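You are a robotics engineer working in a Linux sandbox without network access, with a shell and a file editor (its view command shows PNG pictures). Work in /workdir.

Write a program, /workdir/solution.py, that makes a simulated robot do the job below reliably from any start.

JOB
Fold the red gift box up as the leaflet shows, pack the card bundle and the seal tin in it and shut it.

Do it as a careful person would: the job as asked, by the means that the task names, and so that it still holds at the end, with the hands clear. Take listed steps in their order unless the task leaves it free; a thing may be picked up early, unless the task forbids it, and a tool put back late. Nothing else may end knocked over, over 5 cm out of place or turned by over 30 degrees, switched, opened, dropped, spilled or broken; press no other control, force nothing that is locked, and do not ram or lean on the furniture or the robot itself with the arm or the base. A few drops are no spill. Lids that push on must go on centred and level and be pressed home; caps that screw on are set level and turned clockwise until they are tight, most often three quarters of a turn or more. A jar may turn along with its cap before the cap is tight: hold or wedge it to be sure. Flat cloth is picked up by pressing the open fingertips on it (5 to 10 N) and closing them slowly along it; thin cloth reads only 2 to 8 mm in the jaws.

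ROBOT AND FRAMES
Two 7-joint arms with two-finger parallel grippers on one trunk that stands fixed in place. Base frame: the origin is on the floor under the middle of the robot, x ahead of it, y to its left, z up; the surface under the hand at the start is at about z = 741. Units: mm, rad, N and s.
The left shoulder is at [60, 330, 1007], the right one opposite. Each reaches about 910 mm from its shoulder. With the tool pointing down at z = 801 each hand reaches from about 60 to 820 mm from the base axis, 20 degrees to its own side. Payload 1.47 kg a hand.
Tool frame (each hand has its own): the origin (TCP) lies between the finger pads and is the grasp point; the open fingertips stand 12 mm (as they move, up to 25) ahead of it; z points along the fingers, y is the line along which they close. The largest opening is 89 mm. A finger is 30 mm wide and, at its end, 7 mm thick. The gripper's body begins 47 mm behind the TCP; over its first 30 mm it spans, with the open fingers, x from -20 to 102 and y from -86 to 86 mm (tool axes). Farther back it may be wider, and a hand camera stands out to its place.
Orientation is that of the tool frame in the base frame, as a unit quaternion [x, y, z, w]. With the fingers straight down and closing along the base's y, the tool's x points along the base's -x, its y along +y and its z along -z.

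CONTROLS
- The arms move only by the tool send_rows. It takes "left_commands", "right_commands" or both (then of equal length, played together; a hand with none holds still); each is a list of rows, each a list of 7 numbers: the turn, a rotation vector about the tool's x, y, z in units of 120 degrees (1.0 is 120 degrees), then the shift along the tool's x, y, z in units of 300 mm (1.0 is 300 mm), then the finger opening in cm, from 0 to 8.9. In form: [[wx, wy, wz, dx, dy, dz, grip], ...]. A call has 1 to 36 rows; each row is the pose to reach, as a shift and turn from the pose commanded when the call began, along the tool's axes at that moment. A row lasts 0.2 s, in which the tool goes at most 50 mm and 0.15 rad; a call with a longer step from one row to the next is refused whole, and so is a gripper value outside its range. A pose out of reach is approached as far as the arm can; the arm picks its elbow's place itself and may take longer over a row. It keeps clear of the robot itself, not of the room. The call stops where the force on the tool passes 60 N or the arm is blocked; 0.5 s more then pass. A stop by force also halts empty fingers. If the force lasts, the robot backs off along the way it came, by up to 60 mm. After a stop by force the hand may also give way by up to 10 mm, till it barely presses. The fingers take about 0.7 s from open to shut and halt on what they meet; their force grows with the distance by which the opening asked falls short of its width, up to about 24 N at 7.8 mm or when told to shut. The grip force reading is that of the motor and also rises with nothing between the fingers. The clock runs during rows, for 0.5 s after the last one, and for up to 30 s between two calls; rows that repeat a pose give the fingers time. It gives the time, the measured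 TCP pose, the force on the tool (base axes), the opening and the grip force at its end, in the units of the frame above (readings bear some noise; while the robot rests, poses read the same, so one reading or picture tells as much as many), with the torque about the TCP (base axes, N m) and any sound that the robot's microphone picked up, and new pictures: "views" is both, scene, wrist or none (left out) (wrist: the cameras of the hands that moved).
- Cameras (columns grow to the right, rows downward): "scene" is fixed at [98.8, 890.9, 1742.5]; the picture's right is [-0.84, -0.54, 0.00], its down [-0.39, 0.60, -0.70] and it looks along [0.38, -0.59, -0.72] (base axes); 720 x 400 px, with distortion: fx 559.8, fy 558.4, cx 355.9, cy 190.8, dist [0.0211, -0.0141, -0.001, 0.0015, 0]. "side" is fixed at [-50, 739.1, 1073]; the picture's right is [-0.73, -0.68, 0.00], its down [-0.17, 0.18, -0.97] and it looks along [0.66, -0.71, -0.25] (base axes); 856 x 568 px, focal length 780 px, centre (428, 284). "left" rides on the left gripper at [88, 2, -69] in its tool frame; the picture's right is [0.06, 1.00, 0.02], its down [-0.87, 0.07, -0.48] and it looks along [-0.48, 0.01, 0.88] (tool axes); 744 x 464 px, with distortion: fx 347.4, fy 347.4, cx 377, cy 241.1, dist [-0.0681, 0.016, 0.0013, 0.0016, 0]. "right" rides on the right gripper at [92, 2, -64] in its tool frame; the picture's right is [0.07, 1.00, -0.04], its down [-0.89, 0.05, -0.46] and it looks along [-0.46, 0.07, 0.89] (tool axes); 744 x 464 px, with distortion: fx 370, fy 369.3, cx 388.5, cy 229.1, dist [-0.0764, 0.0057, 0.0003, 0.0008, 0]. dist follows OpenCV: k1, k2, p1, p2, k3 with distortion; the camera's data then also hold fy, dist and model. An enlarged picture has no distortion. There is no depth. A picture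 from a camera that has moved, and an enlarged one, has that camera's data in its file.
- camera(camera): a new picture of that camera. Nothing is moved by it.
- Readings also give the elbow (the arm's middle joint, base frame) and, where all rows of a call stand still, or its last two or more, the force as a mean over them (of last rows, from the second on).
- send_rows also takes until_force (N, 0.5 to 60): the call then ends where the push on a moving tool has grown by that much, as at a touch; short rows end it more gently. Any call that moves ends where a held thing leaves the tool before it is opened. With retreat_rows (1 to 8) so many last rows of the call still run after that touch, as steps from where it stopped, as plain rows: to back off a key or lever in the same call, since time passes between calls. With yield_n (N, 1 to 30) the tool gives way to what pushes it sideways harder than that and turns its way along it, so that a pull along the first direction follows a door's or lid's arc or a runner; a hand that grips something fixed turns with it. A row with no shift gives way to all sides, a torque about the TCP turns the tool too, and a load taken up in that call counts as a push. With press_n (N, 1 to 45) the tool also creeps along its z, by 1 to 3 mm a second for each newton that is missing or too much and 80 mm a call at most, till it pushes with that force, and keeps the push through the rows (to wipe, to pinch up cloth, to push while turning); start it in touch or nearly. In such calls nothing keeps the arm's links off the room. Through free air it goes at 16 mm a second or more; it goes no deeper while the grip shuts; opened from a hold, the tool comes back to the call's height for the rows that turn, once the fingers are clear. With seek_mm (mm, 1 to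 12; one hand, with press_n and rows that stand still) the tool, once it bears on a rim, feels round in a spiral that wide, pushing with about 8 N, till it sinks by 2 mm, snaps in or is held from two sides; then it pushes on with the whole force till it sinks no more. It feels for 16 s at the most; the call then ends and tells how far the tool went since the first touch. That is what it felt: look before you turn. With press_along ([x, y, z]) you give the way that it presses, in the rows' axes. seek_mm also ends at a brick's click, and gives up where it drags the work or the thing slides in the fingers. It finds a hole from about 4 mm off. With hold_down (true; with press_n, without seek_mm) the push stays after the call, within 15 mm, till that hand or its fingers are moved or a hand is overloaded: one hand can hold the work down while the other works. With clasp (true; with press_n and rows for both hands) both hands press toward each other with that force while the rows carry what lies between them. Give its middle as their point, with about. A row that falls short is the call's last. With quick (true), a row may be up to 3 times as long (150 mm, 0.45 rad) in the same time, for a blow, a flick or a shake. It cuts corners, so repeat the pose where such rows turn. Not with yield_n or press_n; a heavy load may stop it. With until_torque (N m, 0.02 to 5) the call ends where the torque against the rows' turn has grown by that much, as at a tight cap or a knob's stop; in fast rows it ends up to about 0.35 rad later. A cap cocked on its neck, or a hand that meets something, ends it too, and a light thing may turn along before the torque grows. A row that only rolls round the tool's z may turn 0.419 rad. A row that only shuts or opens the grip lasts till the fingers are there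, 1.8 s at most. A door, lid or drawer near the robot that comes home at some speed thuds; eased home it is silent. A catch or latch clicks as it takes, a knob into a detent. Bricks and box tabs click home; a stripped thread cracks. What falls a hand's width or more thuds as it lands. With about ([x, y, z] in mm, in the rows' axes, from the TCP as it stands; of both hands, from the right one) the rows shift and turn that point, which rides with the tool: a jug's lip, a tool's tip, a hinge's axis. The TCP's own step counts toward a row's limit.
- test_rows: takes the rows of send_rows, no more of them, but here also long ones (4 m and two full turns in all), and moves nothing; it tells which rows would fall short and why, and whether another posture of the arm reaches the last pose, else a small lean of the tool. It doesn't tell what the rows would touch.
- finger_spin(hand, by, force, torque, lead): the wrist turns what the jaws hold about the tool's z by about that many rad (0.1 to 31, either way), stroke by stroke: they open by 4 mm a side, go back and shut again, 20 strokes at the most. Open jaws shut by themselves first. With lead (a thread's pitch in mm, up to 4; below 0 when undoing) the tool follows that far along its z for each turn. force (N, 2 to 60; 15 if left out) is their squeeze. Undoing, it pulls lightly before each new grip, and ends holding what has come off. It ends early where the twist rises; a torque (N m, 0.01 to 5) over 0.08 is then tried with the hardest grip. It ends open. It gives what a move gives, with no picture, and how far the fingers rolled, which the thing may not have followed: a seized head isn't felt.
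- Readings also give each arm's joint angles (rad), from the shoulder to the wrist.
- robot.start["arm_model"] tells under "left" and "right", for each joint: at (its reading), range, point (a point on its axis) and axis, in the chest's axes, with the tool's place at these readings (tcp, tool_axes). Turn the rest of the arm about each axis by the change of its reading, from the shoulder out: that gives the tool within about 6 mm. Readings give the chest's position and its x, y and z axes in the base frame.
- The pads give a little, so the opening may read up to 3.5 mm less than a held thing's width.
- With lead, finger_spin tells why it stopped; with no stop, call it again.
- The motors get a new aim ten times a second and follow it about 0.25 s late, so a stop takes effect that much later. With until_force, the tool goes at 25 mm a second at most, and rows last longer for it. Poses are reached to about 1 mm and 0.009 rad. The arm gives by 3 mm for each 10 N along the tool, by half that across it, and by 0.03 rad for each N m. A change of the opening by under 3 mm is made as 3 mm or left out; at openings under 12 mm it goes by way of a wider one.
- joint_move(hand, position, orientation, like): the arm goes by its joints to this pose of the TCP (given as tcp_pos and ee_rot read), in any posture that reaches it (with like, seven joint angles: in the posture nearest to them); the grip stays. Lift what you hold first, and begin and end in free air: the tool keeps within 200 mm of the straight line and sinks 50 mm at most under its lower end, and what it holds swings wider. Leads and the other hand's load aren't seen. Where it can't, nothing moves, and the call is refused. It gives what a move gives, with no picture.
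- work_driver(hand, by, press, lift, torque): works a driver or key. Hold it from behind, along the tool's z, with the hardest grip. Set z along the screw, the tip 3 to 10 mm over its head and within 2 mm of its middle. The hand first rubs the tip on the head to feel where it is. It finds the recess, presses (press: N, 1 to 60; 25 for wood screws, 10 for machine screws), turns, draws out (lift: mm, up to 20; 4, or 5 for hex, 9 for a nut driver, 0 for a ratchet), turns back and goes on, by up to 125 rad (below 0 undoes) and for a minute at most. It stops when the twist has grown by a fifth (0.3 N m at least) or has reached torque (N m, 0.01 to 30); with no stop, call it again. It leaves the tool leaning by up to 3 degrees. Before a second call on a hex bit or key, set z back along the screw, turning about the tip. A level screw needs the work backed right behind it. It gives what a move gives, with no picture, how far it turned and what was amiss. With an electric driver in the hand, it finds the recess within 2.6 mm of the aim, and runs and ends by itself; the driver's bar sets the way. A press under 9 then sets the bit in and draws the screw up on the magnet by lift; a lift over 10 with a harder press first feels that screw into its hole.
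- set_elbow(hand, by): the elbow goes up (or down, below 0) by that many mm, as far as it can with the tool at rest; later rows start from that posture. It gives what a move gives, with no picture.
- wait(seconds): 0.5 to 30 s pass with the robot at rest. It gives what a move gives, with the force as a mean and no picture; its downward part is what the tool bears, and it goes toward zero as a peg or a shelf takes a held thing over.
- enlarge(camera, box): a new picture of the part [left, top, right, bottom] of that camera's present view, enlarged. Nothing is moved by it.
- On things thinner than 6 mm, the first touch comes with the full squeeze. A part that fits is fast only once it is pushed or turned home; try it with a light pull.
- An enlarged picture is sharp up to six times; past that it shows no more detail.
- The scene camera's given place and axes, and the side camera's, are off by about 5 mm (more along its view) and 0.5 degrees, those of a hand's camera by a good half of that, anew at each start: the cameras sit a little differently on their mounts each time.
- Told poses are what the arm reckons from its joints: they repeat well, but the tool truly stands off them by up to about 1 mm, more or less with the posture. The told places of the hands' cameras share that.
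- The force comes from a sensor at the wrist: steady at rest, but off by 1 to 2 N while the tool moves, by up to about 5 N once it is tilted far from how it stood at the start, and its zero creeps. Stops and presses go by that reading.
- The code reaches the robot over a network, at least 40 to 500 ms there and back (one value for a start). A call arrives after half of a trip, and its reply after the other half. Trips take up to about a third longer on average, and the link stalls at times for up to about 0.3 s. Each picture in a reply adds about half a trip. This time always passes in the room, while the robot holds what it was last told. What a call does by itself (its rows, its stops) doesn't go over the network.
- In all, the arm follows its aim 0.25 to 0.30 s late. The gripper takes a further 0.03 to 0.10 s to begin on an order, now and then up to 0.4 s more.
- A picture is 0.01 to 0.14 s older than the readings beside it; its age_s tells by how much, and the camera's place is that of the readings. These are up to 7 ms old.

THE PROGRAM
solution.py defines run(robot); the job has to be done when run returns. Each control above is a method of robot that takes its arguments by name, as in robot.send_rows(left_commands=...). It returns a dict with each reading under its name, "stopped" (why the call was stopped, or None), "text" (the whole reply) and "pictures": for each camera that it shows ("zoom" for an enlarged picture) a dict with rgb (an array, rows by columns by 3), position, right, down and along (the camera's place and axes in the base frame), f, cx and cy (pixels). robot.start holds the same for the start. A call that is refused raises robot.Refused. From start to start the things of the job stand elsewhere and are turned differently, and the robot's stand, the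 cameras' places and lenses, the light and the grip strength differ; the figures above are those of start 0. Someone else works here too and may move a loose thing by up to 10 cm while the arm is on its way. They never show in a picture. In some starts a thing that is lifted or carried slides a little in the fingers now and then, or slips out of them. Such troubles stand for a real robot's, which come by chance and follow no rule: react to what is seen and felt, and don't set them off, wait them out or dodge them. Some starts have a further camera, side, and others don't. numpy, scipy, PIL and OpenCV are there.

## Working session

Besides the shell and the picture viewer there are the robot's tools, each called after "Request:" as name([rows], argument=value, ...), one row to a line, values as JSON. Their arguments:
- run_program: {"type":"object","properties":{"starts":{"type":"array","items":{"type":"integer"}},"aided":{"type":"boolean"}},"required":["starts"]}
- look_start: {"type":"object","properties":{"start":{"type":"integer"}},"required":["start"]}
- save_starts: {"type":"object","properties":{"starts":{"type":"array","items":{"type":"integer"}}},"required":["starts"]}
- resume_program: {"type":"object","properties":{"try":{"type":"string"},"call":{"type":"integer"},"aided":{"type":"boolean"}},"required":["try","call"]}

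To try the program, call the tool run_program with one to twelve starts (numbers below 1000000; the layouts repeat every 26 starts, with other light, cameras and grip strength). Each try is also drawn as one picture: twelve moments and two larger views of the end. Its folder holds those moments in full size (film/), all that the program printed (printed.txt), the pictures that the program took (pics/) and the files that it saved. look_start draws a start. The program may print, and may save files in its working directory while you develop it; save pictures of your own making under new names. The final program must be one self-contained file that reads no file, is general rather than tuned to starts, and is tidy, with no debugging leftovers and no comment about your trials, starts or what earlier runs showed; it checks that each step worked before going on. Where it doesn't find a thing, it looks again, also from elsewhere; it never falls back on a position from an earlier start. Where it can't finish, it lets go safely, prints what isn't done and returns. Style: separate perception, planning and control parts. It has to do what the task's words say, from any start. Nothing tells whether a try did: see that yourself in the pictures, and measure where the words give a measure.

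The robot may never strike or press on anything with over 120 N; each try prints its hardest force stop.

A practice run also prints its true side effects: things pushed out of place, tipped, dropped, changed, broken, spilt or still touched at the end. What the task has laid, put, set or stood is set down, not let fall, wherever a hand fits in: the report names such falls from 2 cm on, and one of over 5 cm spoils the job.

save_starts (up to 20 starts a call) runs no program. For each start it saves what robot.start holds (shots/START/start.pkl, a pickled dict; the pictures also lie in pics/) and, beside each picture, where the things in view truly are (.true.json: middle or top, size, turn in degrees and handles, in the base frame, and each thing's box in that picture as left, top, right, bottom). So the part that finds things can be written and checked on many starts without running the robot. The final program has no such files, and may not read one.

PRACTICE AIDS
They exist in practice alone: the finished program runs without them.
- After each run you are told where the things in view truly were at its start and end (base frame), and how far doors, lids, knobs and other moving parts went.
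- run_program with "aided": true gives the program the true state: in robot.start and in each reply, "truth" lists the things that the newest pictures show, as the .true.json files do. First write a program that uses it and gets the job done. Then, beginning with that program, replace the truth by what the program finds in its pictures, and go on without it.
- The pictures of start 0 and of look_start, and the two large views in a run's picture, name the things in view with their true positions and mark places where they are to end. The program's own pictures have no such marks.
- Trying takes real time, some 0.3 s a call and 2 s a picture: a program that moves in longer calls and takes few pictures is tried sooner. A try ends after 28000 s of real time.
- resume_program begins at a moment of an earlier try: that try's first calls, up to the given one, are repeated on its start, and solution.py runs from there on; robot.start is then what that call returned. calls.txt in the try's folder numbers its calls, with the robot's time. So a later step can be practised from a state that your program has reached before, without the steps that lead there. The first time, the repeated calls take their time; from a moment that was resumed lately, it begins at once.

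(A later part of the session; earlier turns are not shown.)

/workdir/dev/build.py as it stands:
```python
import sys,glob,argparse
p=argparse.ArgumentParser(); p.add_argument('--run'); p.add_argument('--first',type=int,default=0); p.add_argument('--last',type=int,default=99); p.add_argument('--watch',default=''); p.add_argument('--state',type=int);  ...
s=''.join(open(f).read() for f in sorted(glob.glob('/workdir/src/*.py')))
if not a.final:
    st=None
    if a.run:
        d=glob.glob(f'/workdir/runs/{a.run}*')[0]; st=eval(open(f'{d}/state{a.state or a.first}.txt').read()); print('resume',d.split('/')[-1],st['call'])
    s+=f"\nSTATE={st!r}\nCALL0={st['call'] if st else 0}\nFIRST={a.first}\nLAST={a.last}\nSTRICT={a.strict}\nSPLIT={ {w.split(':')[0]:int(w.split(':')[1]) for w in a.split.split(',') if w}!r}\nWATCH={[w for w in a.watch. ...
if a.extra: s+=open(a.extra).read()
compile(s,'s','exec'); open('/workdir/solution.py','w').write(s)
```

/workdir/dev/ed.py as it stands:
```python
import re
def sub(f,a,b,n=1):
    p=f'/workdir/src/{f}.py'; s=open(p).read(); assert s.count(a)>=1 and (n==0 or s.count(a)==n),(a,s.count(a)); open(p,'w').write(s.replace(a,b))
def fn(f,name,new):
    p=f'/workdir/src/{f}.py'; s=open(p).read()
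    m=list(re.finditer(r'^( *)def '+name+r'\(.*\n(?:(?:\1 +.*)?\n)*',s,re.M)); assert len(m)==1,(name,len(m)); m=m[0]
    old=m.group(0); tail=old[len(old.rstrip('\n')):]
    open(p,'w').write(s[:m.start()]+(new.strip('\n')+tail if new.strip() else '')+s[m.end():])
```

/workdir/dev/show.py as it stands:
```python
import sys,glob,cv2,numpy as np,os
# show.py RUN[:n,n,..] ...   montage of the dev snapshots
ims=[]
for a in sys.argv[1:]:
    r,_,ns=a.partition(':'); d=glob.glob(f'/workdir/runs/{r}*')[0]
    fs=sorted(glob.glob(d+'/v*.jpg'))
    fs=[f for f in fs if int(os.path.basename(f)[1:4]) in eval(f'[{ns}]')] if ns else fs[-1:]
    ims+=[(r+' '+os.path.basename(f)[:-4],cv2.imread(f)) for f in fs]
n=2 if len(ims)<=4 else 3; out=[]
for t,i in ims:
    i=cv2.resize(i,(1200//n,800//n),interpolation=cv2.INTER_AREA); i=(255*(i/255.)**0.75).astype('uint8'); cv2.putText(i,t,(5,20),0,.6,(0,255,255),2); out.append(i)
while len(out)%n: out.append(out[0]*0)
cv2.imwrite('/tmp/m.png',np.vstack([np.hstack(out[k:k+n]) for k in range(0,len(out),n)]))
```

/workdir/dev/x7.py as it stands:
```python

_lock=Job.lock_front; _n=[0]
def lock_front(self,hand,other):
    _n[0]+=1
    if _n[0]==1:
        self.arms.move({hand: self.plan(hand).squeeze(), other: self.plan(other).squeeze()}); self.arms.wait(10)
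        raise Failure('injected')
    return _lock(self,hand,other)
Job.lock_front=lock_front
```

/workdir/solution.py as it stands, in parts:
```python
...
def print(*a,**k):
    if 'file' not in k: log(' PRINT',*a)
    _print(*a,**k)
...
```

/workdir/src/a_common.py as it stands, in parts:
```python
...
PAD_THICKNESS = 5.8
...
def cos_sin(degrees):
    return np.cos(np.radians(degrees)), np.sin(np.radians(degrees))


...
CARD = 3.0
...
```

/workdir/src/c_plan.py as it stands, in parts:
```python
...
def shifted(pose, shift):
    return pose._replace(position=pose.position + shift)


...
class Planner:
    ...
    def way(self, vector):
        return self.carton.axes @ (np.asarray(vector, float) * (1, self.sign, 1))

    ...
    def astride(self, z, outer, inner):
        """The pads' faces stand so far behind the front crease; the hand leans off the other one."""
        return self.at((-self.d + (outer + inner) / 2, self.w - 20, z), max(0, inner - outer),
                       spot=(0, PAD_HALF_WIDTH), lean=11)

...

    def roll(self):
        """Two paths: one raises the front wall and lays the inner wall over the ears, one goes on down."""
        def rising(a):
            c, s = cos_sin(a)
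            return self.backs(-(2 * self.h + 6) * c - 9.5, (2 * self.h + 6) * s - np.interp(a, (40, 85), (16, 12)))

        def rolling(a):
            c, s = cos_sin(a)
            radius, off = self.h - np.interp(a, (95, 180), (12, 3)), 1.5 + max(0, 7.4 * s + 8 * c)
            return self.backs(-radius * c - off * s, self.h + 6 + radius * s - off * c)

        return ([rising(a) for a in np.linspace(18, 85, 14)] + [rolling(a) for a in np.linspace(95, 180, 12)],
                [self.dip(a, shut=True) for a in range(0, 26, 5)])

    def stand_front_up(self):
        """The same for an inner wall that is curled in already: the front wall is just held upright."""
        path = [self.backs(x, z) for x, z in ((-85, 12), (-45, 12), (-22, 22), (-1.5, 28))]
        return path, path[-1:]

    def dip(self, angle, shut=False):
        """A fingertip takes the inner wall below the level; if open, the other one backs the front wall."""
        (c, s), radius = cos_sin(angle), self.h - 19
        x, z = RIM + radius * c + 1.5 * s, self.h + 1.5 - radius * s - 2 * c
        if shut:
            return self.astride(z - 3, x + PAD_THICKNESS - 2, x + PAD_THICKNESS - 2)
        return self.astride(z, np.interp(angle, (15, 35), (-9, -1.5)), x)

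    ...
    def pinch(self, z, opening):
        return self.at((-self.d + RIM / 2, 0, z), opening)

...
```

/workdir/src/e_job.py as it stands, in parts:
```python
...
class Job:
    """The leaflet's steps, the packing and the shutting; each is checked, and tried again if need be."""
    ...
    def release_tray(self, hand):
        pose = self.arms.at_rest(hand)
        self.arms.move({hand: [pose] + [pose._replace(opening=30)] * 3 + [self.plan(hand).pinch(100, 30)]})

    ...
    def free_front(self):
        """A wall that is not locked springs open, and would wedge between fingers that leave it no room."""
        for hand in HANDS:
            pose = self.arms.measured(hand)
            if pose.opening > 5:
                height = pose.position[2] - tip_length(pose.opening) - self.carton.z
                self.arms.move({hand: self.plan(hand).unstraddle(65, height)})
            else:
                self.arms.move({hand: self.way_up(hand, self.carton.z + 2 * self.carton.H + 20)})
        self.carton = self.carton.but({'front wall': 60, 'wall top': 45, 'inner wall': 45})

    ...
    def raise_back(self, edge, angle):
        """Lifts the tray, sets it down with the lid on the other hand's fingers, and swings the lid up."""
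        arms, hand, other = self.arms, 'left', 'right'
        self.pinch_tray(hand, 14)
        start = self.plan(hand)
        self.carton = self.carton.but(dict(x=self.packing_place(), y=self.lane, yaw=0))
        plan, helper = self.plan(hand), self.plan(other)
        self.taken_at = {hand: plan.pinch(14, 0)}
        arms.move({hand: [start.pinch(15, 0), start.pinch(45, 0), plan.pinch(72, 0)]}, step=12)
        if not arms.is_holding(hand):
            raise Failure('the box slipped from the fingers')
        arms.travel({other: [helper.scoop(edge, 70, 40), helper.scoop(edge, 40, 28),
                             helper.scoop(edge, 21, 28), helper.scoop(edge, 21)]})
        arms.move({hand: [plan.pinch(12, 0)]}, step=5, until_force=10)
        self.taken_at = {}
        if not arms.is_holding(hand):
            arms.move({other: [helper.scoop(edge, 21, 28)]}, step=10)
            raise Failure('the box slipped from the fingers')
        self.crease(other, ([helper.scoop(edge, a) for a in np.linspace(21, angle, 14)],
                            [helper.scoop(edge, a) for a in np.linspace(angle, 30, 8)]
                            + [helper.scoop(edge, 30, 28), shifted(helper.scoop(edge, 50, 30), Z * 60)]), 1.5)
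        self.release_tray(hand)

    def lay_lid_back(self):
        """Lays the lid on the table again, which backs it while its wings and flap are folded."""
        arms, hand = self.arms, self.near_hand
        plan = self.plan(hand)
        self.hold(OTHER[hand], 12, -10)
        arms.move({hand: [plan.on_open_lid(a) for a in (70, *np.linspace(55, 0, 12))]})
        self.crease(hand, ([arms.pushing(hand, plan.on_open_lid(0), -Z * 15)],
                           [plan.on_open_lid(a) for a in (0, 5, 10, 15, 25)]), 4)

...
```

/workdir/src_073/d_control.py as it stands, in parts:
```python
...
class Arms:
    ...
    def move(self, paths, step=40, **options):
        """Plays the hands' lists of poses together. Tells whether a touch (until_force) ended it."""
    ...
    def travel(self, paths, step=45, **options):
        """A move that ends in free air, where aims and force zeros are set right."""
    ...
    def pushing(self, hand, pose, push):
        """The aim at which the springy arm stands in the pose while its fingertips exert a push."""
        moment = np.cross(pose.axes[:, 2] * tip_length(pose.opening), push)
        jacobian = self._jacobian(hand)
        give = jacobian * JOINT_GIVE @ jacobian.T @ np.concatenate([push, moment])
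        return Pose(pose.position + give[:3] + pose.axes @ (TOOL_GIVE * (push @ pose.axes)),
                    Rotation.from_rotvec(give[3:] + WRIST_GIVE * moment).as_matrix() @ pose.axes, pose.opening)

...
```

Request:
resume_program(try="075_start16", call=97, aided=true)

```text
start 16: the program ran to its end; ended at 364 s after 61 calls; force stops 0; side effects: none; picture: runs/077_start16/film.png
truly, at the start (base frame, mm): red gift box middle [554.0, -48.0, 737.0], turned -124.0 degrees; card bundle middle [620.0, 242.0, 743.0], turned -165.0 degrees; red gift box inside top [555.0, -49.0, 738.0], turned -124.0 degrees; seal tin middle [477.0, -233.0, 744.0], turned -145.0 degrees; red gift box left front ear middle [535.0, 86.0, 737.0], turned to -0.0 degrees (shut 90.0, open 0.0); red gift box inner wall middle [431.0, 34.0, 737.0], turned to -0.0 degrees (shut 90.0, open 0.0); red gift box wall top middle [454.0, 18.0, 737.0], turned to -0.0 degrees (shut 90.0, open 0.0); red gift box front wall middle [477.0, 3.0, 737.0], turned to -0.0 degrees (shut 90.0, open 0.0); red gift box right side middle [498.0, -133.0, 737.0], turned to -0.0 degrees (shut 90.0, open 0.0); red gift box right front ear middle [422.0, -82.0, 737.0], turned to -0.0 degrees (shut 90.0, open 0.0); red gift box left side middle [610.0, 36.0, 737.0], turned to -0.0 degrees (shut 90.0, open 0.0); red gift box right back ear middle [574.0, -184.0, 737.0], turned to 0.0 degrees (shut 90.0, open 0.0); red gift box right lid wing middle [655.0, -225.0, 737.0], turned to 0.0 degrees (shut 90.0, open 0.0); red gift box back wall middle [630.0, -100.0, 737.0], turned to -0.0 degrees (shut 90.0, open 0.0); red gift box left back ear middle [686.0, -15.0, 737.0], turned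 to 0.0 degrees (shut 90.0, open 0.0); stamp cleaner bottle middle [683.0, 451.0, 848.0], turned -52.0 degrees
truly, at the end (base frame, mm): red gift box middle [668.0, 14.0, 755.0], turned -84.0 degrees; card bundle middle [620.0, 242.0, 743.0], turned -165.0 degrees; red gift box inside top [669.0, 14.0, 757.0], turned -84.0 degrees; seal tin middle [477.0, -233.0, 744.0], turned -145.0 degrees; red gift box left side middle [653.0, 91.0, 779.0], turned to 85.8 degrees (shut 90.0, open 0.0); red gift box right side middle [669.0, -65.0, 779.0], turned to 85.7 degrees (shut 90.0, open 0.0); red gift box inner wall middle [570.0, 4.0, 783.0], turned to 71.1 degrees (shut 90.0, open 0.0); red gift box left back ear middle [740.0, 105.0, 803.0], turned to -9.9 degrees (shut 90.0, open 0.0); red gift box left front ear middle [591.0, 57.0, 763.0], turned to 82.8 degrees (shut 90.0, open 0.0); red gift box right front ear middle [602.0, -44.0, 763.0], turned to 84.7 degrees (shut 90.0, open 0.0); red gift box right back ear middle [757.0, -61.0, 803.0], turned to -9.9 degrees (shut 90.0, open 0.0); red gift box wall top middle [557.0, 3.0, 760.0], turned to 32.4 degrees (shut 90.0, open 0.0); red gift box front wall middle [581.0, 5.0, 747.0], turned to 40.0 degrees (shut 90.0, open 0.0); red gift box back wall middle [756.0, 23.0, 779.0], turned to 0.3 degrees (shut 90.0, open 0.0); red gift box left lid wing middle [832.0, 122.0, 805.0], turned to 0.0 degrees (shut 90.0, open 0.0); red gift box right lid wing middle [851.0, -58.0, 805.0], turned to 0.1 degrees (shut 90.0, open 0.0)
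truly, parts that move: red gift box left front ear turns from 90 (shut) to 0 (open) degrees: -0 at the start, -0 to 97.6 on the way, 82.8 at the end; red gift box inner wall turns from 90 (shut) to 0 (open) degrees: -0 at the start, -0 to 122.3 on the way, 71.1 at the end; red gift box wall top turns from 90 (shut) to 0 (open) degrees: -0 at the start, -0 to 59.6 on the way, 32.4 at the end; red gift box front wall turns from 90 (shut) to 0 (open) degrees: -0 at the start, -0 to 91.5 on the way, 40 at the end; red gift box right side turns from 90 (shut) to 0 (open) degrees: -0 at the start, -0 to 90.4 on the way, 85.7 at the end; red gift box right front ear turns from 90 (shut) to 0 (open) degrees: -0 at the start, -0 to 109.4 on the way, 84.7 at the end; red gift box left side turns from 90 (shut) to 0 (open) degrees: -0 at the start, -0 to 90.5 on the way, 85.8 at the end; red gift box right back ear turns from 90 (shut) to 0 (open) degrees: 0 at the start, -9.9 to 0 on the way, -9.9 at the end
The inner wall: injected
The inner wall: the front wall is not between the fingers
END False the inner wall
```

```bash
cd /workdir && grep -v "^  \. " runs/077*/log.txt | sed 's/box\[[^]]*\] //' | cut -c1-130 | tail -42; python dev/show.py 077
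```

```text
== 7 the inner wall call 97 t 230.0 real 0
  > 101 hold+6 l[51.7 34.   7.2] F[ 1.1 -0.9 18.4] w0
  > 103 roll_front+7 r[-25.8 -40.3  62.9] F[-2.3  0.   3.6] w0
  # 105 err[-0.  -0.5 -0.6] fw=92 wt=40 iw=46 ls=80 lfe=98 lbe=-10 rs=85 rfe=109 rbe=-10
  > 107 roll_front+14 l[-54.3  40.1  33.9] F[-3.9  2.3 16.4] w26 r[-28.2 -40.5  36.6] F[-0.1  0.1  0.2] w0
  # 108 err[-1.  -0.5 -0.6] wt=35 iw=110 ls=85 lfe=91 rfe=91
  ~ 109 stopped in row 8 (left hand): the held thing left the tool
  > 110 roll_front+15 r[-53.2 -41.    8.3] F[ 0.3 -0.2 -0.2] w31
  # 111 err[-1.  -1.5 -1.6] fw=89 wt=39 iw=115
  > 112 roll_front+16 l[-53.   41.2   8.1] F[ 1.2  0.5 -0.6] w32
  # 113 err[ 1.  -0.5 -0.6] wt=36
  > 114 lock_front+3 l[-63.   40.8   7.1] F[1.  0.2 0.7] w9 r[-63.8 -40.9   7.6] F[-0.8  0.1  0.5] w9
  > 116 free_front+6 l[-43.1  41.4  77.6] F[0.3 0.2 0.3] w83
  # 117 err[-0.  -0.5  0.4] wt=60 iw=120 ls=88 rs=88
  > 118 free_front+6 r[-43.8 -41.1  77.5] F[ 0.1 -0.1  0. ] w83
  # 119 err[-14.   -0.5  -0.6] fw=52 wt=33 iw=71 lfe=87 rfe=88
  # 120 err[-14.   -0.5  -0.6]
 PRINT The inner wall: injected
 S 123 share 0.80 err[-2.  -0.7  0.4] wt=33(90) iw=71(15)
 RETRY the inner wall
  # 124 err[-2.  -0.7  0.4]
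  > 128 hold+6 l[51.7 34.7  7.2] F[ 1.5 -1.1 18.2] w0
  > 130 roll_front+7 r[-76.7 -42.3  29.1] F[-5.5 -2.7 -0.7] w0
  # 131 err[-4.   0.3 -1.6] fw=91 lfe=92 rfe=92
  > 133 roll_front+14 l[-39.7  40.1  54.3] F[ 6.2  3.7 42.1] w25 r[-75.8 -40.9  29.9] F[-3.3 -1.  -0.5] w0
  # 134 err[-34.   -6.7  -5.6] tilt3 fw=53 wt=36 iw=86 lfe=88 rfe=88
  ~ 135 stopped in row 5 (left hand): the held thing left the tool
  > 136 roll_front+15 r[-53.3 -40.7   8.3] F[-0.2  0.2 -0.1] w30
  # 137 err[-88.  -21.7  -7.6] tilt12 fw=41 wt=33 iw=71 lfe=83 rfe=85
  > 138 roll_front+16 l[-53.5  40.6   8.1] F[-0.1 -0.  -0.6] w31
  # 139 err[-110.   -13.7   -2.6] tilt15
  > 140 lock_front+4 l[-63.5  40.8   8.5] F[-0.   0.  -0.3] w0 r[-63.4 -40.9   7.4] F[-0.1  0.2  0.1] w0
  > 141 free_front+8 l[-63.1  41.  120. ] F[-0.1 -0.1 -0.5] w0
  # 142 err[-110.   -13.7   -2.6] tilt15
  > 143 free_front+8 r[-63.4 -40.8 119.6] F[ 0.   0.3 -0.1] w0
  # 144 err[-110.   -13.7   -2.6] tilt15
  # 145 err[-110.   -13.7   -2.6] tilt15
 PRINT The inner wall: the front wall is not between the fingers
 EXC Failure('the box is not to be seen as expected')
  # 158 err[-110.   -13.7   -2.6] tilt15
END False the inner wall t 358.0 real 211
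```

```bash
cd /workdir && python - <<'E'
import sys; sys.path.insert(0,'dev')
from ed import *
fn('c_plan','backs','')
fn('c_plan','roll','''
    def roll(self):
        """The backs of the shut fingers raise the front wall and lay the inner wall over the ears; and the way on."""
        def backs(x, z):
            return self.astride(z, x - PAD_THICKNESS, x - PAD_THICKNESS)

        def rising(a):
            c, s = cos_sin(a)
            return backs(-(2 * self.h + 6) * c - 9.5, (2 * self.h + 6) * s - np.interp(a, (40, 85), (16, 12)))

        def rolling(a):
            c, s = cos_sin(a)
            radius, off = self.h - np.interp(a, (95, 180), (12, 3)), 1.5 + max(0, 7.4 * s + 8 * c)
            return backs(-radius * c - off * s, self.h + 6 + radius * s - off * c)

        return ([rising(a) for a in np.linspace(18, 85, 14)] + [rolling(a) for a in np.linspace(95, 180, 12)],
                [self.dip(a, shut=True) for a in range(0, 26, 5)])
''')
fn('c_plan','stand_front_up','''
    def stand_front_up(self):
        """Replaces the roll once the wall is curled: one finger holds it upright, the other pins the bottom."""
        path = [self.astride(*place) for place in ((18, -48, 38), (18, -25, 50), (18, -3, 62), (8, -3, 62),
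                                                   (CARD, -3, 62), (CARD - 4, -3, 62))]
        return path, path[-1:]
''')
sub('e_job',"{'front wall': 60, 'wall top': 45, 'inner wall': 45}","{'front wall': 60, 'wall top': 45, 'inner wall': 75}")
E
python dev/build.py --run 075_start16 --first 7 --strict 3 --watch bring_lid_over,push,tuck_in --extra dev/x7.py
```

```text
resume 075_start16 97
```

Request:
resume_program(try="075_start16", call=97, aided=true)

```text
start 16: the program ran to its end; ended at 823 s after 230 calls; force stops 1, the hardest at 60 N; side effects: none; picture: runs/078_start16/film.png
truly, at the start (base frame, mm): red gift box middle [554.0, -48.0, 737.0], turned -124.0 degrees; card bundle middle [620.0, 242.0, 743.0], turned -165.0 degrees; red gift box inside top [555.0, -49.0, 738.0], turned -124.0 degrees; seal tin middle [477.0, -233.0, 744.0], turned -145.0 degrees; red gift box left front ear middle [535.0, 86.0, 737.0], turned to -0.0 degrees (shut 90.0, open 0.0); red gift box inner wall middle [431.0, 34.0, 737.0], turned to -0.0 degrees (shut 90.0, open 0.0); red gift box wall top middle [454.0, 18.0, 737.0], turned to -0.0 degrees (shut 90.0, open 0.0); red gift box front wall middle [477.0, 3.0, 737.0], turned to -0.0 degrees (shut 90.0, open 0.0); red gift box right side middle [498.0, -133.0, 737.0], turned to -0.0 degrees (shut 90.0, open 0.0); red gift box right front ear middle [422.0, -82.0, 737.0], turned to -0.0 degrees (shut 90.0, open 0.0); red gift box left side middle [610.0, 36.0, 737.0], turned to -0.0 degrees (shut 90.0, open 0.0); red gift box right back ear middle [574.0, -184.0, 737.0], turned to 0.0 degrees (shut 90.0, open 0.0); red gift box right lid wing middle [655.0, -225.0, 737.0],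 turned to 0.0 degrees (shut 90.0, open 0.0); red gift box back wall middle [630.0, -100.0, 737.0], turned to -0.0 degrees (shut 90.0, open 0.0); red gift box left back ear middle [686.0, -15.0, 737.0], turned to 0.0 degrees (shut 90.0, open 0.0); stamp cleaner bottle middle [683.0, 451.0, 848.0], turned -52.0 degrees
truly, at the end (base frame, mm): red gift box middle [461.0, -2.0, 737.0], turned -90.0 degrees; card bundle middle [462.0, 26.0, 746.0], turned 180.0 degrees; red gift box inside top [462.0, -2.0, 738.0], turned -90.0 degrees; seal tin middle [463.0, -39.0, 747.0], turned 139.0 degrees; red gift box right back ear middle [524.0, -51.0, 762.0], turned to 89.4 degrees (shut 90.0, open 0.0); red gift box left back ear middle [525.0, 46.0, 761.0], turned to 89.7 degrees (shut 90.0, open 0.0); red gift box back wall middle [529.0, -2.0, 762.0], turned to 87.4 degrees (shut 90.0, open 0.0); red gift box lid middle [468.0, -2.0, 787.0], turned to 92.1 degrees (shut 90.0, open 0.0); red gift box left lid wing middle [465.0, 70.0, 769.0], turned to 90.3 degrees (shut 90.0, open 0.0); red gift box right lid wing middle [464.0, -73.0, 769.0], turned to 90.8 degrees (shut 90.0, open 0.0); red gift box left side middle [461.0, 74.0, 762.0], turned to 91.1 degrees (shut 90.0, open 0.0); red gift box right side middle [460.0, -78.0, 762.0], turned to 89.7 degrees (shut 90.0, open 0.0); red gift box wall top middle [397.0, -1.0, 787.0], turned to 83.6 degrees (shut 90.0, open 0.0); red gift box lid flap middle [405.0, -1.0, 767.0], turned to 87.5 degrees (shut 90.0, open 0.0); red gift box left front ear middle [397.0, 47.0, 761.0], turned to 89.6 degrees (shut 90.0, open 0.0); red gift box inner wall middle [401.0, -1.0, 763.0], turned to 95.6 degrees (shut 90.0, open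 0.0)
truly, parts that move: red gift box left front ear turns from 90 (shut) to 0 (open) degrees: -0 at the start, -0 to 97.2 on the way, 89.6 at the end; red gift box inner wall turns from 90 (shut) to 0 (open) degrees: -0 at the start, -0 to 121.9 on the way, 95.6 at the end; red gift box wall top turns from 90 (shut) to 0 (open) degrees: -0 at the start, -0 to 94.3 on the way, 83.6 at the end; red gift box front wall turns from 90 (shut) to 0 (open) degrees: -0 at the start, -0 to 91.5 on the way, 89.5 at the end; red gift box right side turns from 90 (shut) to 0 (open) degrees: -0 at the start, -0 to 89.8 on the way, 89.7 at the end; red gift box right front ear turns from 90 (shut) to 0 (open) degrees: -0 at the start, -0 to 108.6 on the way, 89.6 at the end; red gift box left side turns from 90 (shut) to 0 (open) degrees: -0 at the start, -0 to 91.2 on the way, 91.1 at the end; red gift box right back ear turns from 90 (shut) to 0 (open) degrees: 0 at the start, -9.9 to 158.5 on the way, 89.4 at the end
The inner wall: injected
END True shutting the lid
```

```bash
cd /workdir && sed -n '/injected/,/^== 8/p' runs/078*/log.txt | grep -v "^  \. " | sed 's/box\[[^]]*\] //' | cut -c1-130 | head -24; sed -n '/^== 8/,$p' runs/078*/log.txt | grep -E "^==|wt=|iw=|pinch_tray\+5|PRINT" | sed 's/err\[[^]]*\]//;s/box\[[^]]*\] //;s/ call.*//' | cut -c1-110
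```

```text
 PRINT The inner wall: injected
 S 117 share 0.90 err[-0.2 -0.8  0.1]
 RETRY the inner wall
  # 118 err[-0.2 -0.8  0.1]
  > 122 hold+6 l[51.9 34.2  7.3] F[-0.2 -0.2 19.7] w0
  > 124 roll_front+7 r[-35.2 -40.7   5.3] F[-1.  -0.2  5.9] w66
  ~ 126 stopped in row 18 (left hand): the held thing left the tool
  > 127 roll_front+14 l[-56.9  40.3  26.1] F[ 1.6 -1.7  1.8] w23 r[-34.8 -40.7   5.2] F[-0.1 -0.4  5.5] w66
  > 128 roll_front+15 r[-52.5 -40.8   8.6] F[0.3 0.  0.1] w31
  > 129 roll_front+16 l[-52.2  41.1   8.6] F[ 0.9  0.2 -0.1] w31
  > 130 lock_front+4 l[-62.4  41.5   8.6] F[2.2 1.5 1.1] w9 r[-62.9 -40.6   8.7] F[-2.8 -1.3  3.7] w9
  > 132 lock_front+8 r[-61.  -22.   57.9] F[-0.9  0.3 25.2] w0
  > 133 lock_front+13 l[-63.5  41.3   9.1] F[0.4 0.4 0. ] w12
  ! 134 stopped in row 6 (right hand): the force on the tool passed its limit at 60 N (the readings are from after the stop); the 
  > 134 lock_front+15 r[-60.9 -22.7  57.3] F[-1.4 -0.1  2.8] w0
  > 135 lock_front+11 r[-58.7 -23.5  55.5] F[ 4.9 -0.1 29.6] w0
  > 136 lock_front+12 l[-64.4  41.3   8.9] F[-2.1  1.5  2.3] w9
  ! 137 heard: click, click
  > 137 lock_front+13 l[-64.1  40.2   9. ] F[-0.6  0.1  0.3] w12
  > 138 lock_front+15 r[-59.6 -23.5  52.5] F[ 5.7  1.4 37. ] w0
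  > 139 lock_front+20 r[-67.5 -41.   75.8] F[-0.1  0.3 -0.2] w0
  > 140 lock_front+21 l[-64.   41.2  77.2] F[ 0.1  0.1 -0.2] w43
 S 143 share 0.89 err[ 0.4 -0.4  0.1] wt=94(90) iw=86(90) ls=90(88) lfe=90(88) rs=90(89)
== 8 the left back ear call 143 t 352.1 real 231
== 8 the left back ear
== 9 the right back ear
== 10 the back wall
  > 166 pinch_tray+5 l[-62.7  -0.1  13.4] F[ 0.   0.  -0.2] w10
 S 176 share 0.93  fw=89(90) wt=91(90)
== 11 laying the lid back
== 12 the left lid wing
  > 193 pinch_tray+5 l[-63.9  -0.1  25.2] F[-0.1 -0.   0.2] w10
 S 198 share 0.98  iw=90(90)
== 13 the right lid wing
== 14 the lid flap
== 15 the back wall
  > 250 pinch_tray+5 l[-62.7  -1.   13.7] F[0.  0.6 2.1] w10
 S 260 share 0.97  wt=84(90) iw=96(90) bw=40(39)
== 16 packing the card bundle
== 17 packing the seal tin
== 18 shutting the lid
```

```bash
cd /workdir && python - <<'E'
import sys; sys.path.insert(0,'dev')
from ed import *
s=open('src/e_job.py').read()
if 'def press_rim' not in s:
    sub('e_job','''Z * 60)]), 1.5)
        self.release_tray(hand)
''','''Z * 60)]), 1.5)
        self.release_tray(hand)
        self.press_rim(hand)

    def press_rim(self, hand):
        """Seats the inner wall again, as a load on the pinched wall draws it up a little."""
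        arms, plan = self.arms, self.plan(hand)
        rim = shifted(plan.pinch(plan.h + CARD, 0), plan.way(X * 2))
        arms.travel({hand: [shifted(rim, Z * z) for z in (25, 25, 25, 8)]})
        arms.move({hand: [rim] + [arms.pushing(hand, rim, -Z * 22)] * 4 + [rim]}, step=3)
''')
E
cat > dev/x8.py <<'E'

_fw=Job.find_work
def find_work(self):
    _fw(self); self.items={}
Job.find_work=find_work
E
python dev/build.py --run 078_start16 --first 15 --last 15 --strict 3
```

```text
resume 078_start16 247
```

Request:
resume_program(try="078_start16", call=247, aided=true)

```text
start 16: the program ran to its end; ended at 667 s after 17 calls; force stops 1, the hardest at 60 N; side effects: none; picture: runs/079_start16/film.png
truly, at the start (base frame, mm): red gift box middle [554.0, -48.0, 737.0], turned -124.0 degrees; card bundle middle [620.0, 242.0, 743.0], turned -165.0 degrees; red gift box inside top [555.0, -49.0, 738.0], turned -124.0 degrees; seal tin middle [477.0, -233.0, 744.0], turned -145.0 degrees; red gift box left front ear middle [535.0, 86.0, 737.0], turned to -0.0 degrees (shut 90.0, open 0.0); red gift box inner wall middle [431.0, 34.0, 737.0], turned to -0.0 degrees (shut 90.0, open 0.0); red gift box wall top middle [454.0, 18.0, 737.0], turned to -0.0 degrees (shut 90.0, open 0.0); red gift box front wall middle [477.0, 3.0, 737.0], turned to -0.0 degrees (shut 90.0, open 0.0); red gift box right side middle [498.0, -133.0, 737.0], turned to -0.0 degrees (shut 90.0, open 0.0); red gift box right front ear middle [422.0, -82.0, 737.0], turned to -0.0 degrees (shut 90.0, open 0.0); red gift box left side middle [610.0, 36.0, 737.0], turned to -0.0 degrees (shut 90.0, open 0.0); red gift box right back ear middle [574.0, -184.0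, 737.0], turned to 0.0 degrees (shut 90.0, open 0.0); red gift box right lid wing middle [655.0, -225.0, 737.0], turned to 0.0 degrees (shut 90.0, open 0.0); red gift box back wall middle [630.0, -100.0, 737.0], turned to -0.0 degrees (shut 90.0, open 0.0); red gift box left back ear middle [686.0, -15.0, 737.0], turned to 0.0 degrees (shut 90.0, open 0.0); stamp cleaner bottle middle [683.0, 451.0, 848.0], turned -52.0 degrees
truly, at the end (base frame, mm): red gift box middle [446.0, -1.0, 737.0], turned -90.0 degrees; card bundle middle [620.0, 242.0, 743.0], turned -165.0 degrees; red gift box inside top [448.0, -1.0, 738.0], turned -90.0 degrees; seal tin middle [477.0, -233.0, 744.0], turned -145.0 degrees; red gift box wall top middle [382.0, 0.0, 787.0], turned to 87.8 degrees (shut 90.0, open 0.0); red gift box right lid wing middle [577.0, -73.0, 832.0], turned to 90.8 degrees (shut 90.0, open 0.0); red gift box left lid wing middle [578.0, 70.0, 832.0], turned to 90.3 degrees (shut 90.0, open 0.0); red gift box right side middle [445.0, -77.0, 762.0], turned to 89.7 degrees (shut 90.0, open 0.0); red gift box left side middle [446.0, 75.0, 762.0], turned to 91.2 degrees (shut 90.0, open 0.0); red gift box left front ear middle [382.0, 48.0, 761.0], turned to 89.6 degrees (shut 90.0, open 0.0); red gift box inner wall middle [386.0, 0.0, 762.0], turned to 91.3 degrees (shut 90.0, open 0.0); red gift box front wall middle [379.0, 0.0, 762.0], turned to 89.4 degrees (shut 90.0, open 0.0); red gift box right back ear middle [509.0, -50.0, 762.0], turned to 90.7 degrees (shut 90.0, open 0.0); red gift box left back ear middle [508.0, 47.0, 761.0], turned to 92.4 degrees (shut 90.0, open 0.0); red gift box lid flap middle [624.0, -2.0, 884.0], turned to 58.2 degrees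 (shut 90.0, open 0.0); red gift box lid middle [590.0, -1.0, 818.0], turned to 6.5 degrees (shut 90.0, open 0.0)
truly, parts that move: red gift box left front ear turns from 90 (shut) to 0 (open) degrees: -0 at the start, -0 to 97.2 on the way, 89.6 at the end; red gift box inner wall turns from 90 (shut) to 0 (open) degrees: -0 at the start, -0 to 121.9 on the way, 91.3 at the end; red gift box wall top turns from 90 (shut) to 0 (open) degrees: -0 at the start, -0 to 94.3 on the way, 87.8 at the end; red gift box front wall turns from 90 (shut) to 0 (open) degrees: -0 at the start, -0 to 91.5 on the way, 89.4 at the end; red gift box right side turns from 90 (shut) to 0 (open) degrees: -0 at the start, -0 to 89.8 on the way, 89.7 at the end; red gift box right front ear turns from 90 (shut) to 0 (open) degrees: -0 at the start, -0 to 108.6 on the way, 89.6 at the end; red gift box left side turns from 90 (shut) to 0 (open) degrees: -0 at the start, -0 to 91.2 on the way, 91.2 at the end; red gift box right back ear turns from 90 (shut) to 0 (open) degrees: 0 at the start, -9.9 to 158.5 on the way, 90.7 at the end
END True the back wall
```

```bash
cd /workdir && tail -8 runs/079*/log.txt | cut -c1-130; python dev/build.py --strict 0 --last 3 --extra dev/x8.py
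```

```text
  > 256 raise_back+18 r[162.9 -90.6 132.1] F[-0.7  1.4 -0.7] w0
  > 257 release_tray+2 l[-63.8   0.2 100. ] F[-0.1  0.2 -0.5] w30
  . 258 press_rim+4 l[-61.6   0.3  60.5] F[ 0.1  0.1 -0.2] w0
  > 259 press_rim+5 l[-61.    0.1  53.4] F[-0.6  1.   2.9] w0
  . 260 survey+4 l[-29.9  73.5 225.4] F[-0.3 -0.1 -0.1] w0 r[-30.4 -74.5 224.9] F[-0.5  1.4 -0.3] w0
 S 262 share 0.95 box[444.8  -1.5  -0.2] err[-1.2 -0.5 -0.2] fw=89(89) wt=88(90) iw=91(90) lf=58(60) ls=91(90) llw=90(91) lfe=90(8
  # 264 box[444.8  -1.5  -0.2] err[-1.2 -0.5 -0.2]
END True the back wall t 663.5 real 83
```

Request:
run_program(starts=[24,19], aided=true)

```text
start 24: the program ran to its end; ended at 190 s after 97 calls; force stops 0; side effects: none; picture: runs/080_start24/film.png
truly, at the start (base frame, mm): red gift box middle [417.0, -127.0, 738.0], turned -124.0 degrees; card bundle middle [448.0, 107.0, 746.0], turned 144.0 degrees; red gift box inside top [418.0, -128.0, 740.0], turned -124.0 degrees; seal tin middle [431.0, -349.0, 746.0], turned -69.0 degrees; red gift box right back ear middle [435.0, -260.0, 738.0], turned to 0.0 degrees (shut 90.0, open 0.0); red gift box right lid wing middle [513.0, -299.0, 738.0], turned to 0.0 degrees (shut 90.0, open 0.0); red gift box right side middle [361.0, -211.0, 738.0], turned to -0.0 degrees (shut 90.0, open 0.0); red gift box back wall middle [491.0, -177.0, 738.0], turned to -0.0 degrees (shut 90.0, open 0.0); red gift box lid middle [560.0, -223.0, 738.0], turned to -0.0 degrees (shut 90.0, open 0.0); red gift box left side middle [473.0, -44.0, 738.0], turned to -0.0 degrees (shut 90.0, open 0.0); red gift box left front ear middle [397.0, 6.0, 738.0], turned to -0.0 degrees (shut 90.0, open 0.0); red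 gift box lid flap middle [626.0, -267.0, 738.0], turned to 0.0 degrees (shut 90.0, open 0.0); red gift box right front ear middle [286.0, -161.0, 738.0], turned to -0.0 degrees (shut 90.0, open 0.0); red gift box left back ear middle [546.0, -93.0, 738.0], turned to 0.0 degrees (shut 90.0, open 0.0); red gift box front wall middle [343.0, -78.0, 738.0], turned to -0.0 degrees (shut 90.0, open 0.0); red gift box wall top middle [321.0, -63.0, 738.0], turned to -0.0 degrees (shut 90.0, open 0.0)
truly, at the end (base frame, mm): red gift box middle [409.0, -45.0, 739.0], turned -90.0 degrees; card bundle middle [446.0, 187.0, 746.0], turned 152.0 degrees; red gift box inside top [411.0, -45.0, 740.0], turned -90.0 degrees; seal tin middle [431.0, -349.0, 746.0], turned -69.0 degrees; red gift box right back ear middle [497.0, -130.0, 761.0], turned to -11.9 degrees (shut 90.0, open 0.0); red gift box left back ear middle [497.0, 39.0, 761.0], turned to -11.1 degrees (shut 90.0, open 0.0); red gift box right lid wing middle [585.0, -135.0, 739.0], turned to 0.1 degrees (shut 90.0, open 0.0); red gift box left lid wing middle [584.0, 45.0, 739.0], turned to 0.0 degrees (shut 90.0, open 0.0); red gift box lid middle [582.0, -45.0, 739.0], turned to -0.0 degrees (shut 90.0, open 0.0); red gift box back wall middle [498.0, -45.0, 739.0], turned to 0.0 degrees (shut 90.0, open 0.0); red gift box right side middle [409.0, -124.0, 762.0], turned to 86.0 degrees (shut 90.0, open 0.0); red gift box left side middle [409.0, 34.0, 762.0], turned to 85.8 degrees (shut 90.0, open 0.0); red gift box lid flap middle [661.0, -45.0, 738.0], turned to -0.0 degrees (shut 90.0, open 0.0); red gift box right front ear middle [320.0, -130.0, 761.0], turned to -11.8 degrees (shut 90.0, open 0.0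); red gift box left front ear middle [319.0, 39.0, 761.0], turned to -11.1 degrees (shut 90.0, open 0.0); leaflet middle [865.0, -155.0, 870.0], turned -85.0 degrees
truly, parts that move: red gift box right back ear turns from 90 (shut) to 0 (open) degrees: 0 at the start, -26.6 to 0 on the way, -11.9 at the end; red gift box right lid wing turns from 90 (shut) to 0 (open) degrees: 0 at the start, 0 to 0.1 on the way, 0.1 at the end; red gift box right side turns from 90 (shut) to 0 (open) degrees: -0 at the start, -0 to 145.5 on the way, 86 at the end; red gift box back wall turns from 90 (shut) to 0 (open) degrees: -0 at the start, -0 to -0 on the way, 0 at the end; red gift box lid turns from 90 (shut) to 0 (open) degrees: -0 at the start, -0 to -0 on the way, -0 at the end; red gift box left side turns from 90 (shut) to 0 (open) degrees: -0 at the start, -0 to 145.2 on the way, 85.8 at the end; red gift box left front ear turns from 90 (shut) to 0 (open) degrees: -0 at the start, -25.5 to -0 on the way, -11.1 at the end; red gift box lid flap turns from 90 (shut) to 0 (open) degrees: 0 at the start, 0 to 0 on the way, -0 at the end
The left side: something lay in the way of the fingers
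END True the right side

start 19: the program ran to its end; ended at 134 s after 64 calls; force stops 0; side effects: none; picture: runs/080_start19/film.png
truly, at the start (base frame, mm): red gift box middle [423.0, -67.0, 734.0], turned -89.0 degrees; card bundle middle [466.0, 162.0, 741.0], turned 50.0 degrees; red gift box inside top [425.0, -67.0, 736.0], turned -89.0 degrees; seal tin middle [386.0, -324.0, 741.0], turned -73.0 degrees; red gift box left side middle [420.0, 46.0, 734.0], turned to -0.0 degrees (shut 90.0, open 0.0); red gift box left back ear middle [515.0, 48.0, 734.0], turned to 0.0 degrees (shut 90.0, open 0.0); red gift box left front ear middle [324.0, 43.0, 734.0], turned to -0.0 degrees (shut 90.0, open 0.0); red gift box left lid wing middle [608.0, 39.0, 734.0], turned to 0.0 degrees (shut 90.0, open 0.0); red gift box back wall middle [518.0, -65.0, 734.0], turned to -0.0 degrees (shut 90.0, open 0.0); stamp cleaner bottle middle [459.0, 421.0, 845.0], turned -2.0 degrees; red gift box front wall middle [328.0, -69.0, 734.0], turned to -0.0 degrees (shut 90.0, open 0.0); red gift box right back ear middle [520.0, -177.0, 734.0], turned to 0.0 degrees (shut 90.0, open 0.0); red gift box wall top middle [299.0, -70.0, 734.0], turned to -0.0 degrees (shut 90.0, open 0.0); red gift box right side middle [425.0, -180.0, 734.0], turned to -0.0 degrees (shut 90.0, open 0.0); red gift box lid middle [607.0, -63.0, 734.0], turned to -0.0 degrees (shut 90.0, open 0.0); red gift box inner wall middle [270.0, -70.0, 734.0], turned to -0.0 degrees (shut 90.0, open 0.0)
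truly, at the end (base frame, mm): red gift box middle [425.0, -44.0, 735.0], turned -90.0 degrees; card bundle middle [466.0, 162.0, 741.0], turned 50.0 degrees; red gift box inside top [427.0, -44.0, 736.0], turned -90.0 degrees; seal tin middle [386.0, -324.0, 741.0], turned -73.0 degrees; red gift box right back ear middle [519.0, -138.0, 760.0], turned to -12.8 degrees (shut 90.0, open 0.0); red gift box left back ear middle [518.0, 52.0, 760.0], turned to -12.7 degrees (shut 90.0, open 0.0); red gift box right lid wing middle [613.0, -144.0, 735.0], turned to 0.0 degrees (shut 90.0, open 0.0); red gift box left lid wing middle [612.0, 59.0, 735.0], turned to 0.0 degrees (shut 90.0, open 0.0); red gift box lid middle [609.0, -43.0, 735.0], turned to -0.0 degrees (shut 90.0, open 0.0); red gift box back wall middle [520.0, -43.0, 735.0], turned to -0.0 degrees (shut 90.0, open 0.0); red gift box right side middle [425.0, -132.0, 760.0], turned to 86.6 degrees (shut 90.0, open 0.0); red gift box left side middle [424.0, 45.0, 760.0], turned to 86.5 degrees (shut 90.0, open 0.0); red gift box lid flap middle [694.0, -42.0, 734.0], turned to 0.0 degrees (shut 90.0, open 0.0); leaflet middle [817.0, -208.0, 866.0], turned -92.0 degrees; red gift box right front ear middle [329.0, -139.0, 760.0], turned to -12.8 degrees (shut 90.0, open 0.0); red gift box left front ear middle [328.0, 51.0, 760.0], turned to -12.7 degrees (shut 90.0, open 0.0)
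truly, parts that move: red gift box left side turns from 90 (shut) to 0 (open) degrees: -0 at the start, -0 to 146.3 on the way, 86.5 at the end; red gift box left back ear turns from 90 (shut) to 0 (open) degrees: 0 at the start, -27.9 to 0 on the way, -12.7 at the end; red gift box left front ear turns from 90 (shut) to 0 (open) degrees: -0 at the start, -27.9 to -0 on the way, -12.7 at the end; red gift box left lid wing turns from 90 (shut) to 0 (open) degrees: 0 at the start, 0 to 0 on the way, 0 at the end; red gift box back wall turns from 90 (shut) to 0 (open) degrees: -0 at the start, -0 to -0 on the way, -0 at the end; red gift box front wall turns from 90 (shut) to 0 (open) degrees: -0 at the start, -0 to -0 on the way, 0 at the end; red gift box right back ear turns from 90 (shut) to 0 (open) degrees: 0 at the start, -27.9 to 0 on the way, -12.8 at the end; red gift box wall top turns from 90 (shut) to 0 (open) degrees: -0 at the start, -0 to -0 on the way, 0 at the end
END True the right side
```

```bash
cd /workdir && for d in runs/080*; do echo "## $d"; grep -E "^==|prise\+12|PRINT|  i |make_room|set_down\+4|  ! |END|EXC" $d/log.txt | sed -n '/^== 1/,$p' | cut -c1-120; done
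```

```text
## runs/080_start19
== 1 making room call 21 t 31.7 real 41
== 2 the left side call 21 t 31.7 real 41
  > 36 prise+12 l[ -0.1 161.5   6.4] F[0.  0.1 0.1] w0
== 3 the right side call 46 t 89.5 real 137
  > 52 prise+12 r[   0.6 -160.6    6.1] F[-0.  -0.4  0.2] w0
END True the right side t 131.6 real 209
## runs/080_start24
== 1 making room call 21 t 30.9 real 42
== 2 the left side call 21 t 30.9 real 42
  ! 36 stopped in row 5 (left hand): the force on the tool changed by as much as was asked; the commanded pose now lies 
  > 36 prise+12 l[  0.2 146.1  17.8] F[ 0.2 -0.3  0.2] w0
  i card bundle (array([445.5, 121. , 753.7]), 152, 52.5, 1.18) ([446.0, 122.0, 746.0], 151.0, 53.0)
  i seal tin (array([ 429.5, -350.5,  753.7]), 0, 49.0, 1.22) ([431.0, -349.0, 746.0], -69.0, 49.0)
  i card bundle (array([445.5, 122.5, 753.7]), 152, 53.0, 1.13) ([446.0, 122.0, 746.0], 151.0, 53.0)
  i card bundle (array([445.5, 122.5, 753.7]), 151, 53.0, 1.07) ([446.0, 122.0, 746.0], 151.0, 53.0)
  . 54 make_room+6 l[ 35.2 232.   13.7] F[-0.1 -0.3 -1.2] w53
  ! 55 stopped in row 4 (left hand): the force on the tool changed by as much as was asked; the commanded pose now lies 
  > 55 set_down+4 l[ 35.5 232.    4. ] F[-0.1  0.2  0.8] w53
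  i card bundle (array([445.5, 186.6, 753.7]), 152, 53.5, 1.1) ([446.0, 187.0, 746.0], 152.0, 53.0)
 PRINT The left side: something lay in the way of the fingers
  > 70 prise+12 l[ -0.4 146.5   5.9] F[0.1 0.  0. ] w0
== 3 the right side call 80 t 147.5 real 209
  > 86 prise+12 r[  -0.  -146.2    6.2] F[0.  0.4 0.2] w0
END True the right side t 188.8 real 278
```

```bash
cd /workdir && python - <<'E'
import sys; sys.path.insert(0,'dev')
from ed import *
sub('c_plan','"""The backs of the shut fingers raise the front wall and lay the inner wall over the ears; and the way on."""','"""Two paths for the backs of the shut fingers: till the inner wall lies over the ears, and on down."""')
E
python dev/build.py --final && cp -r src src_081 && awk 'length>120' solution.py | wc -l && wc -l solution.py && python - <<'E'
import re
s=open('/workdir/solution.py').read()
names=set(re.findall(r'def (\w+)',s))|set(re.findall(r'^([A-Z_]{2,}) =',s,re.M))
print('used once:',[n for n in names if len(re.findall(r'\b'+n+r'\b',s))<2])
print(re.findall(r'open\(|pickle|truth|imwrite|\.save\(',s))
E
ls runs | sed 's/.*start//' | sort -nu | tr '\n' ' '
```

```text
0
1551 solution.py
used once: ['run']
[]
0 1 2 3 4 5 6 7 8 9 10 11 12 13 14 15 16 17 18 19 20 21 22 23 24 25 32 36 41 55 80 82 85 91 106 108 112 119 131 137 139 141 145 160 163 168 
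```

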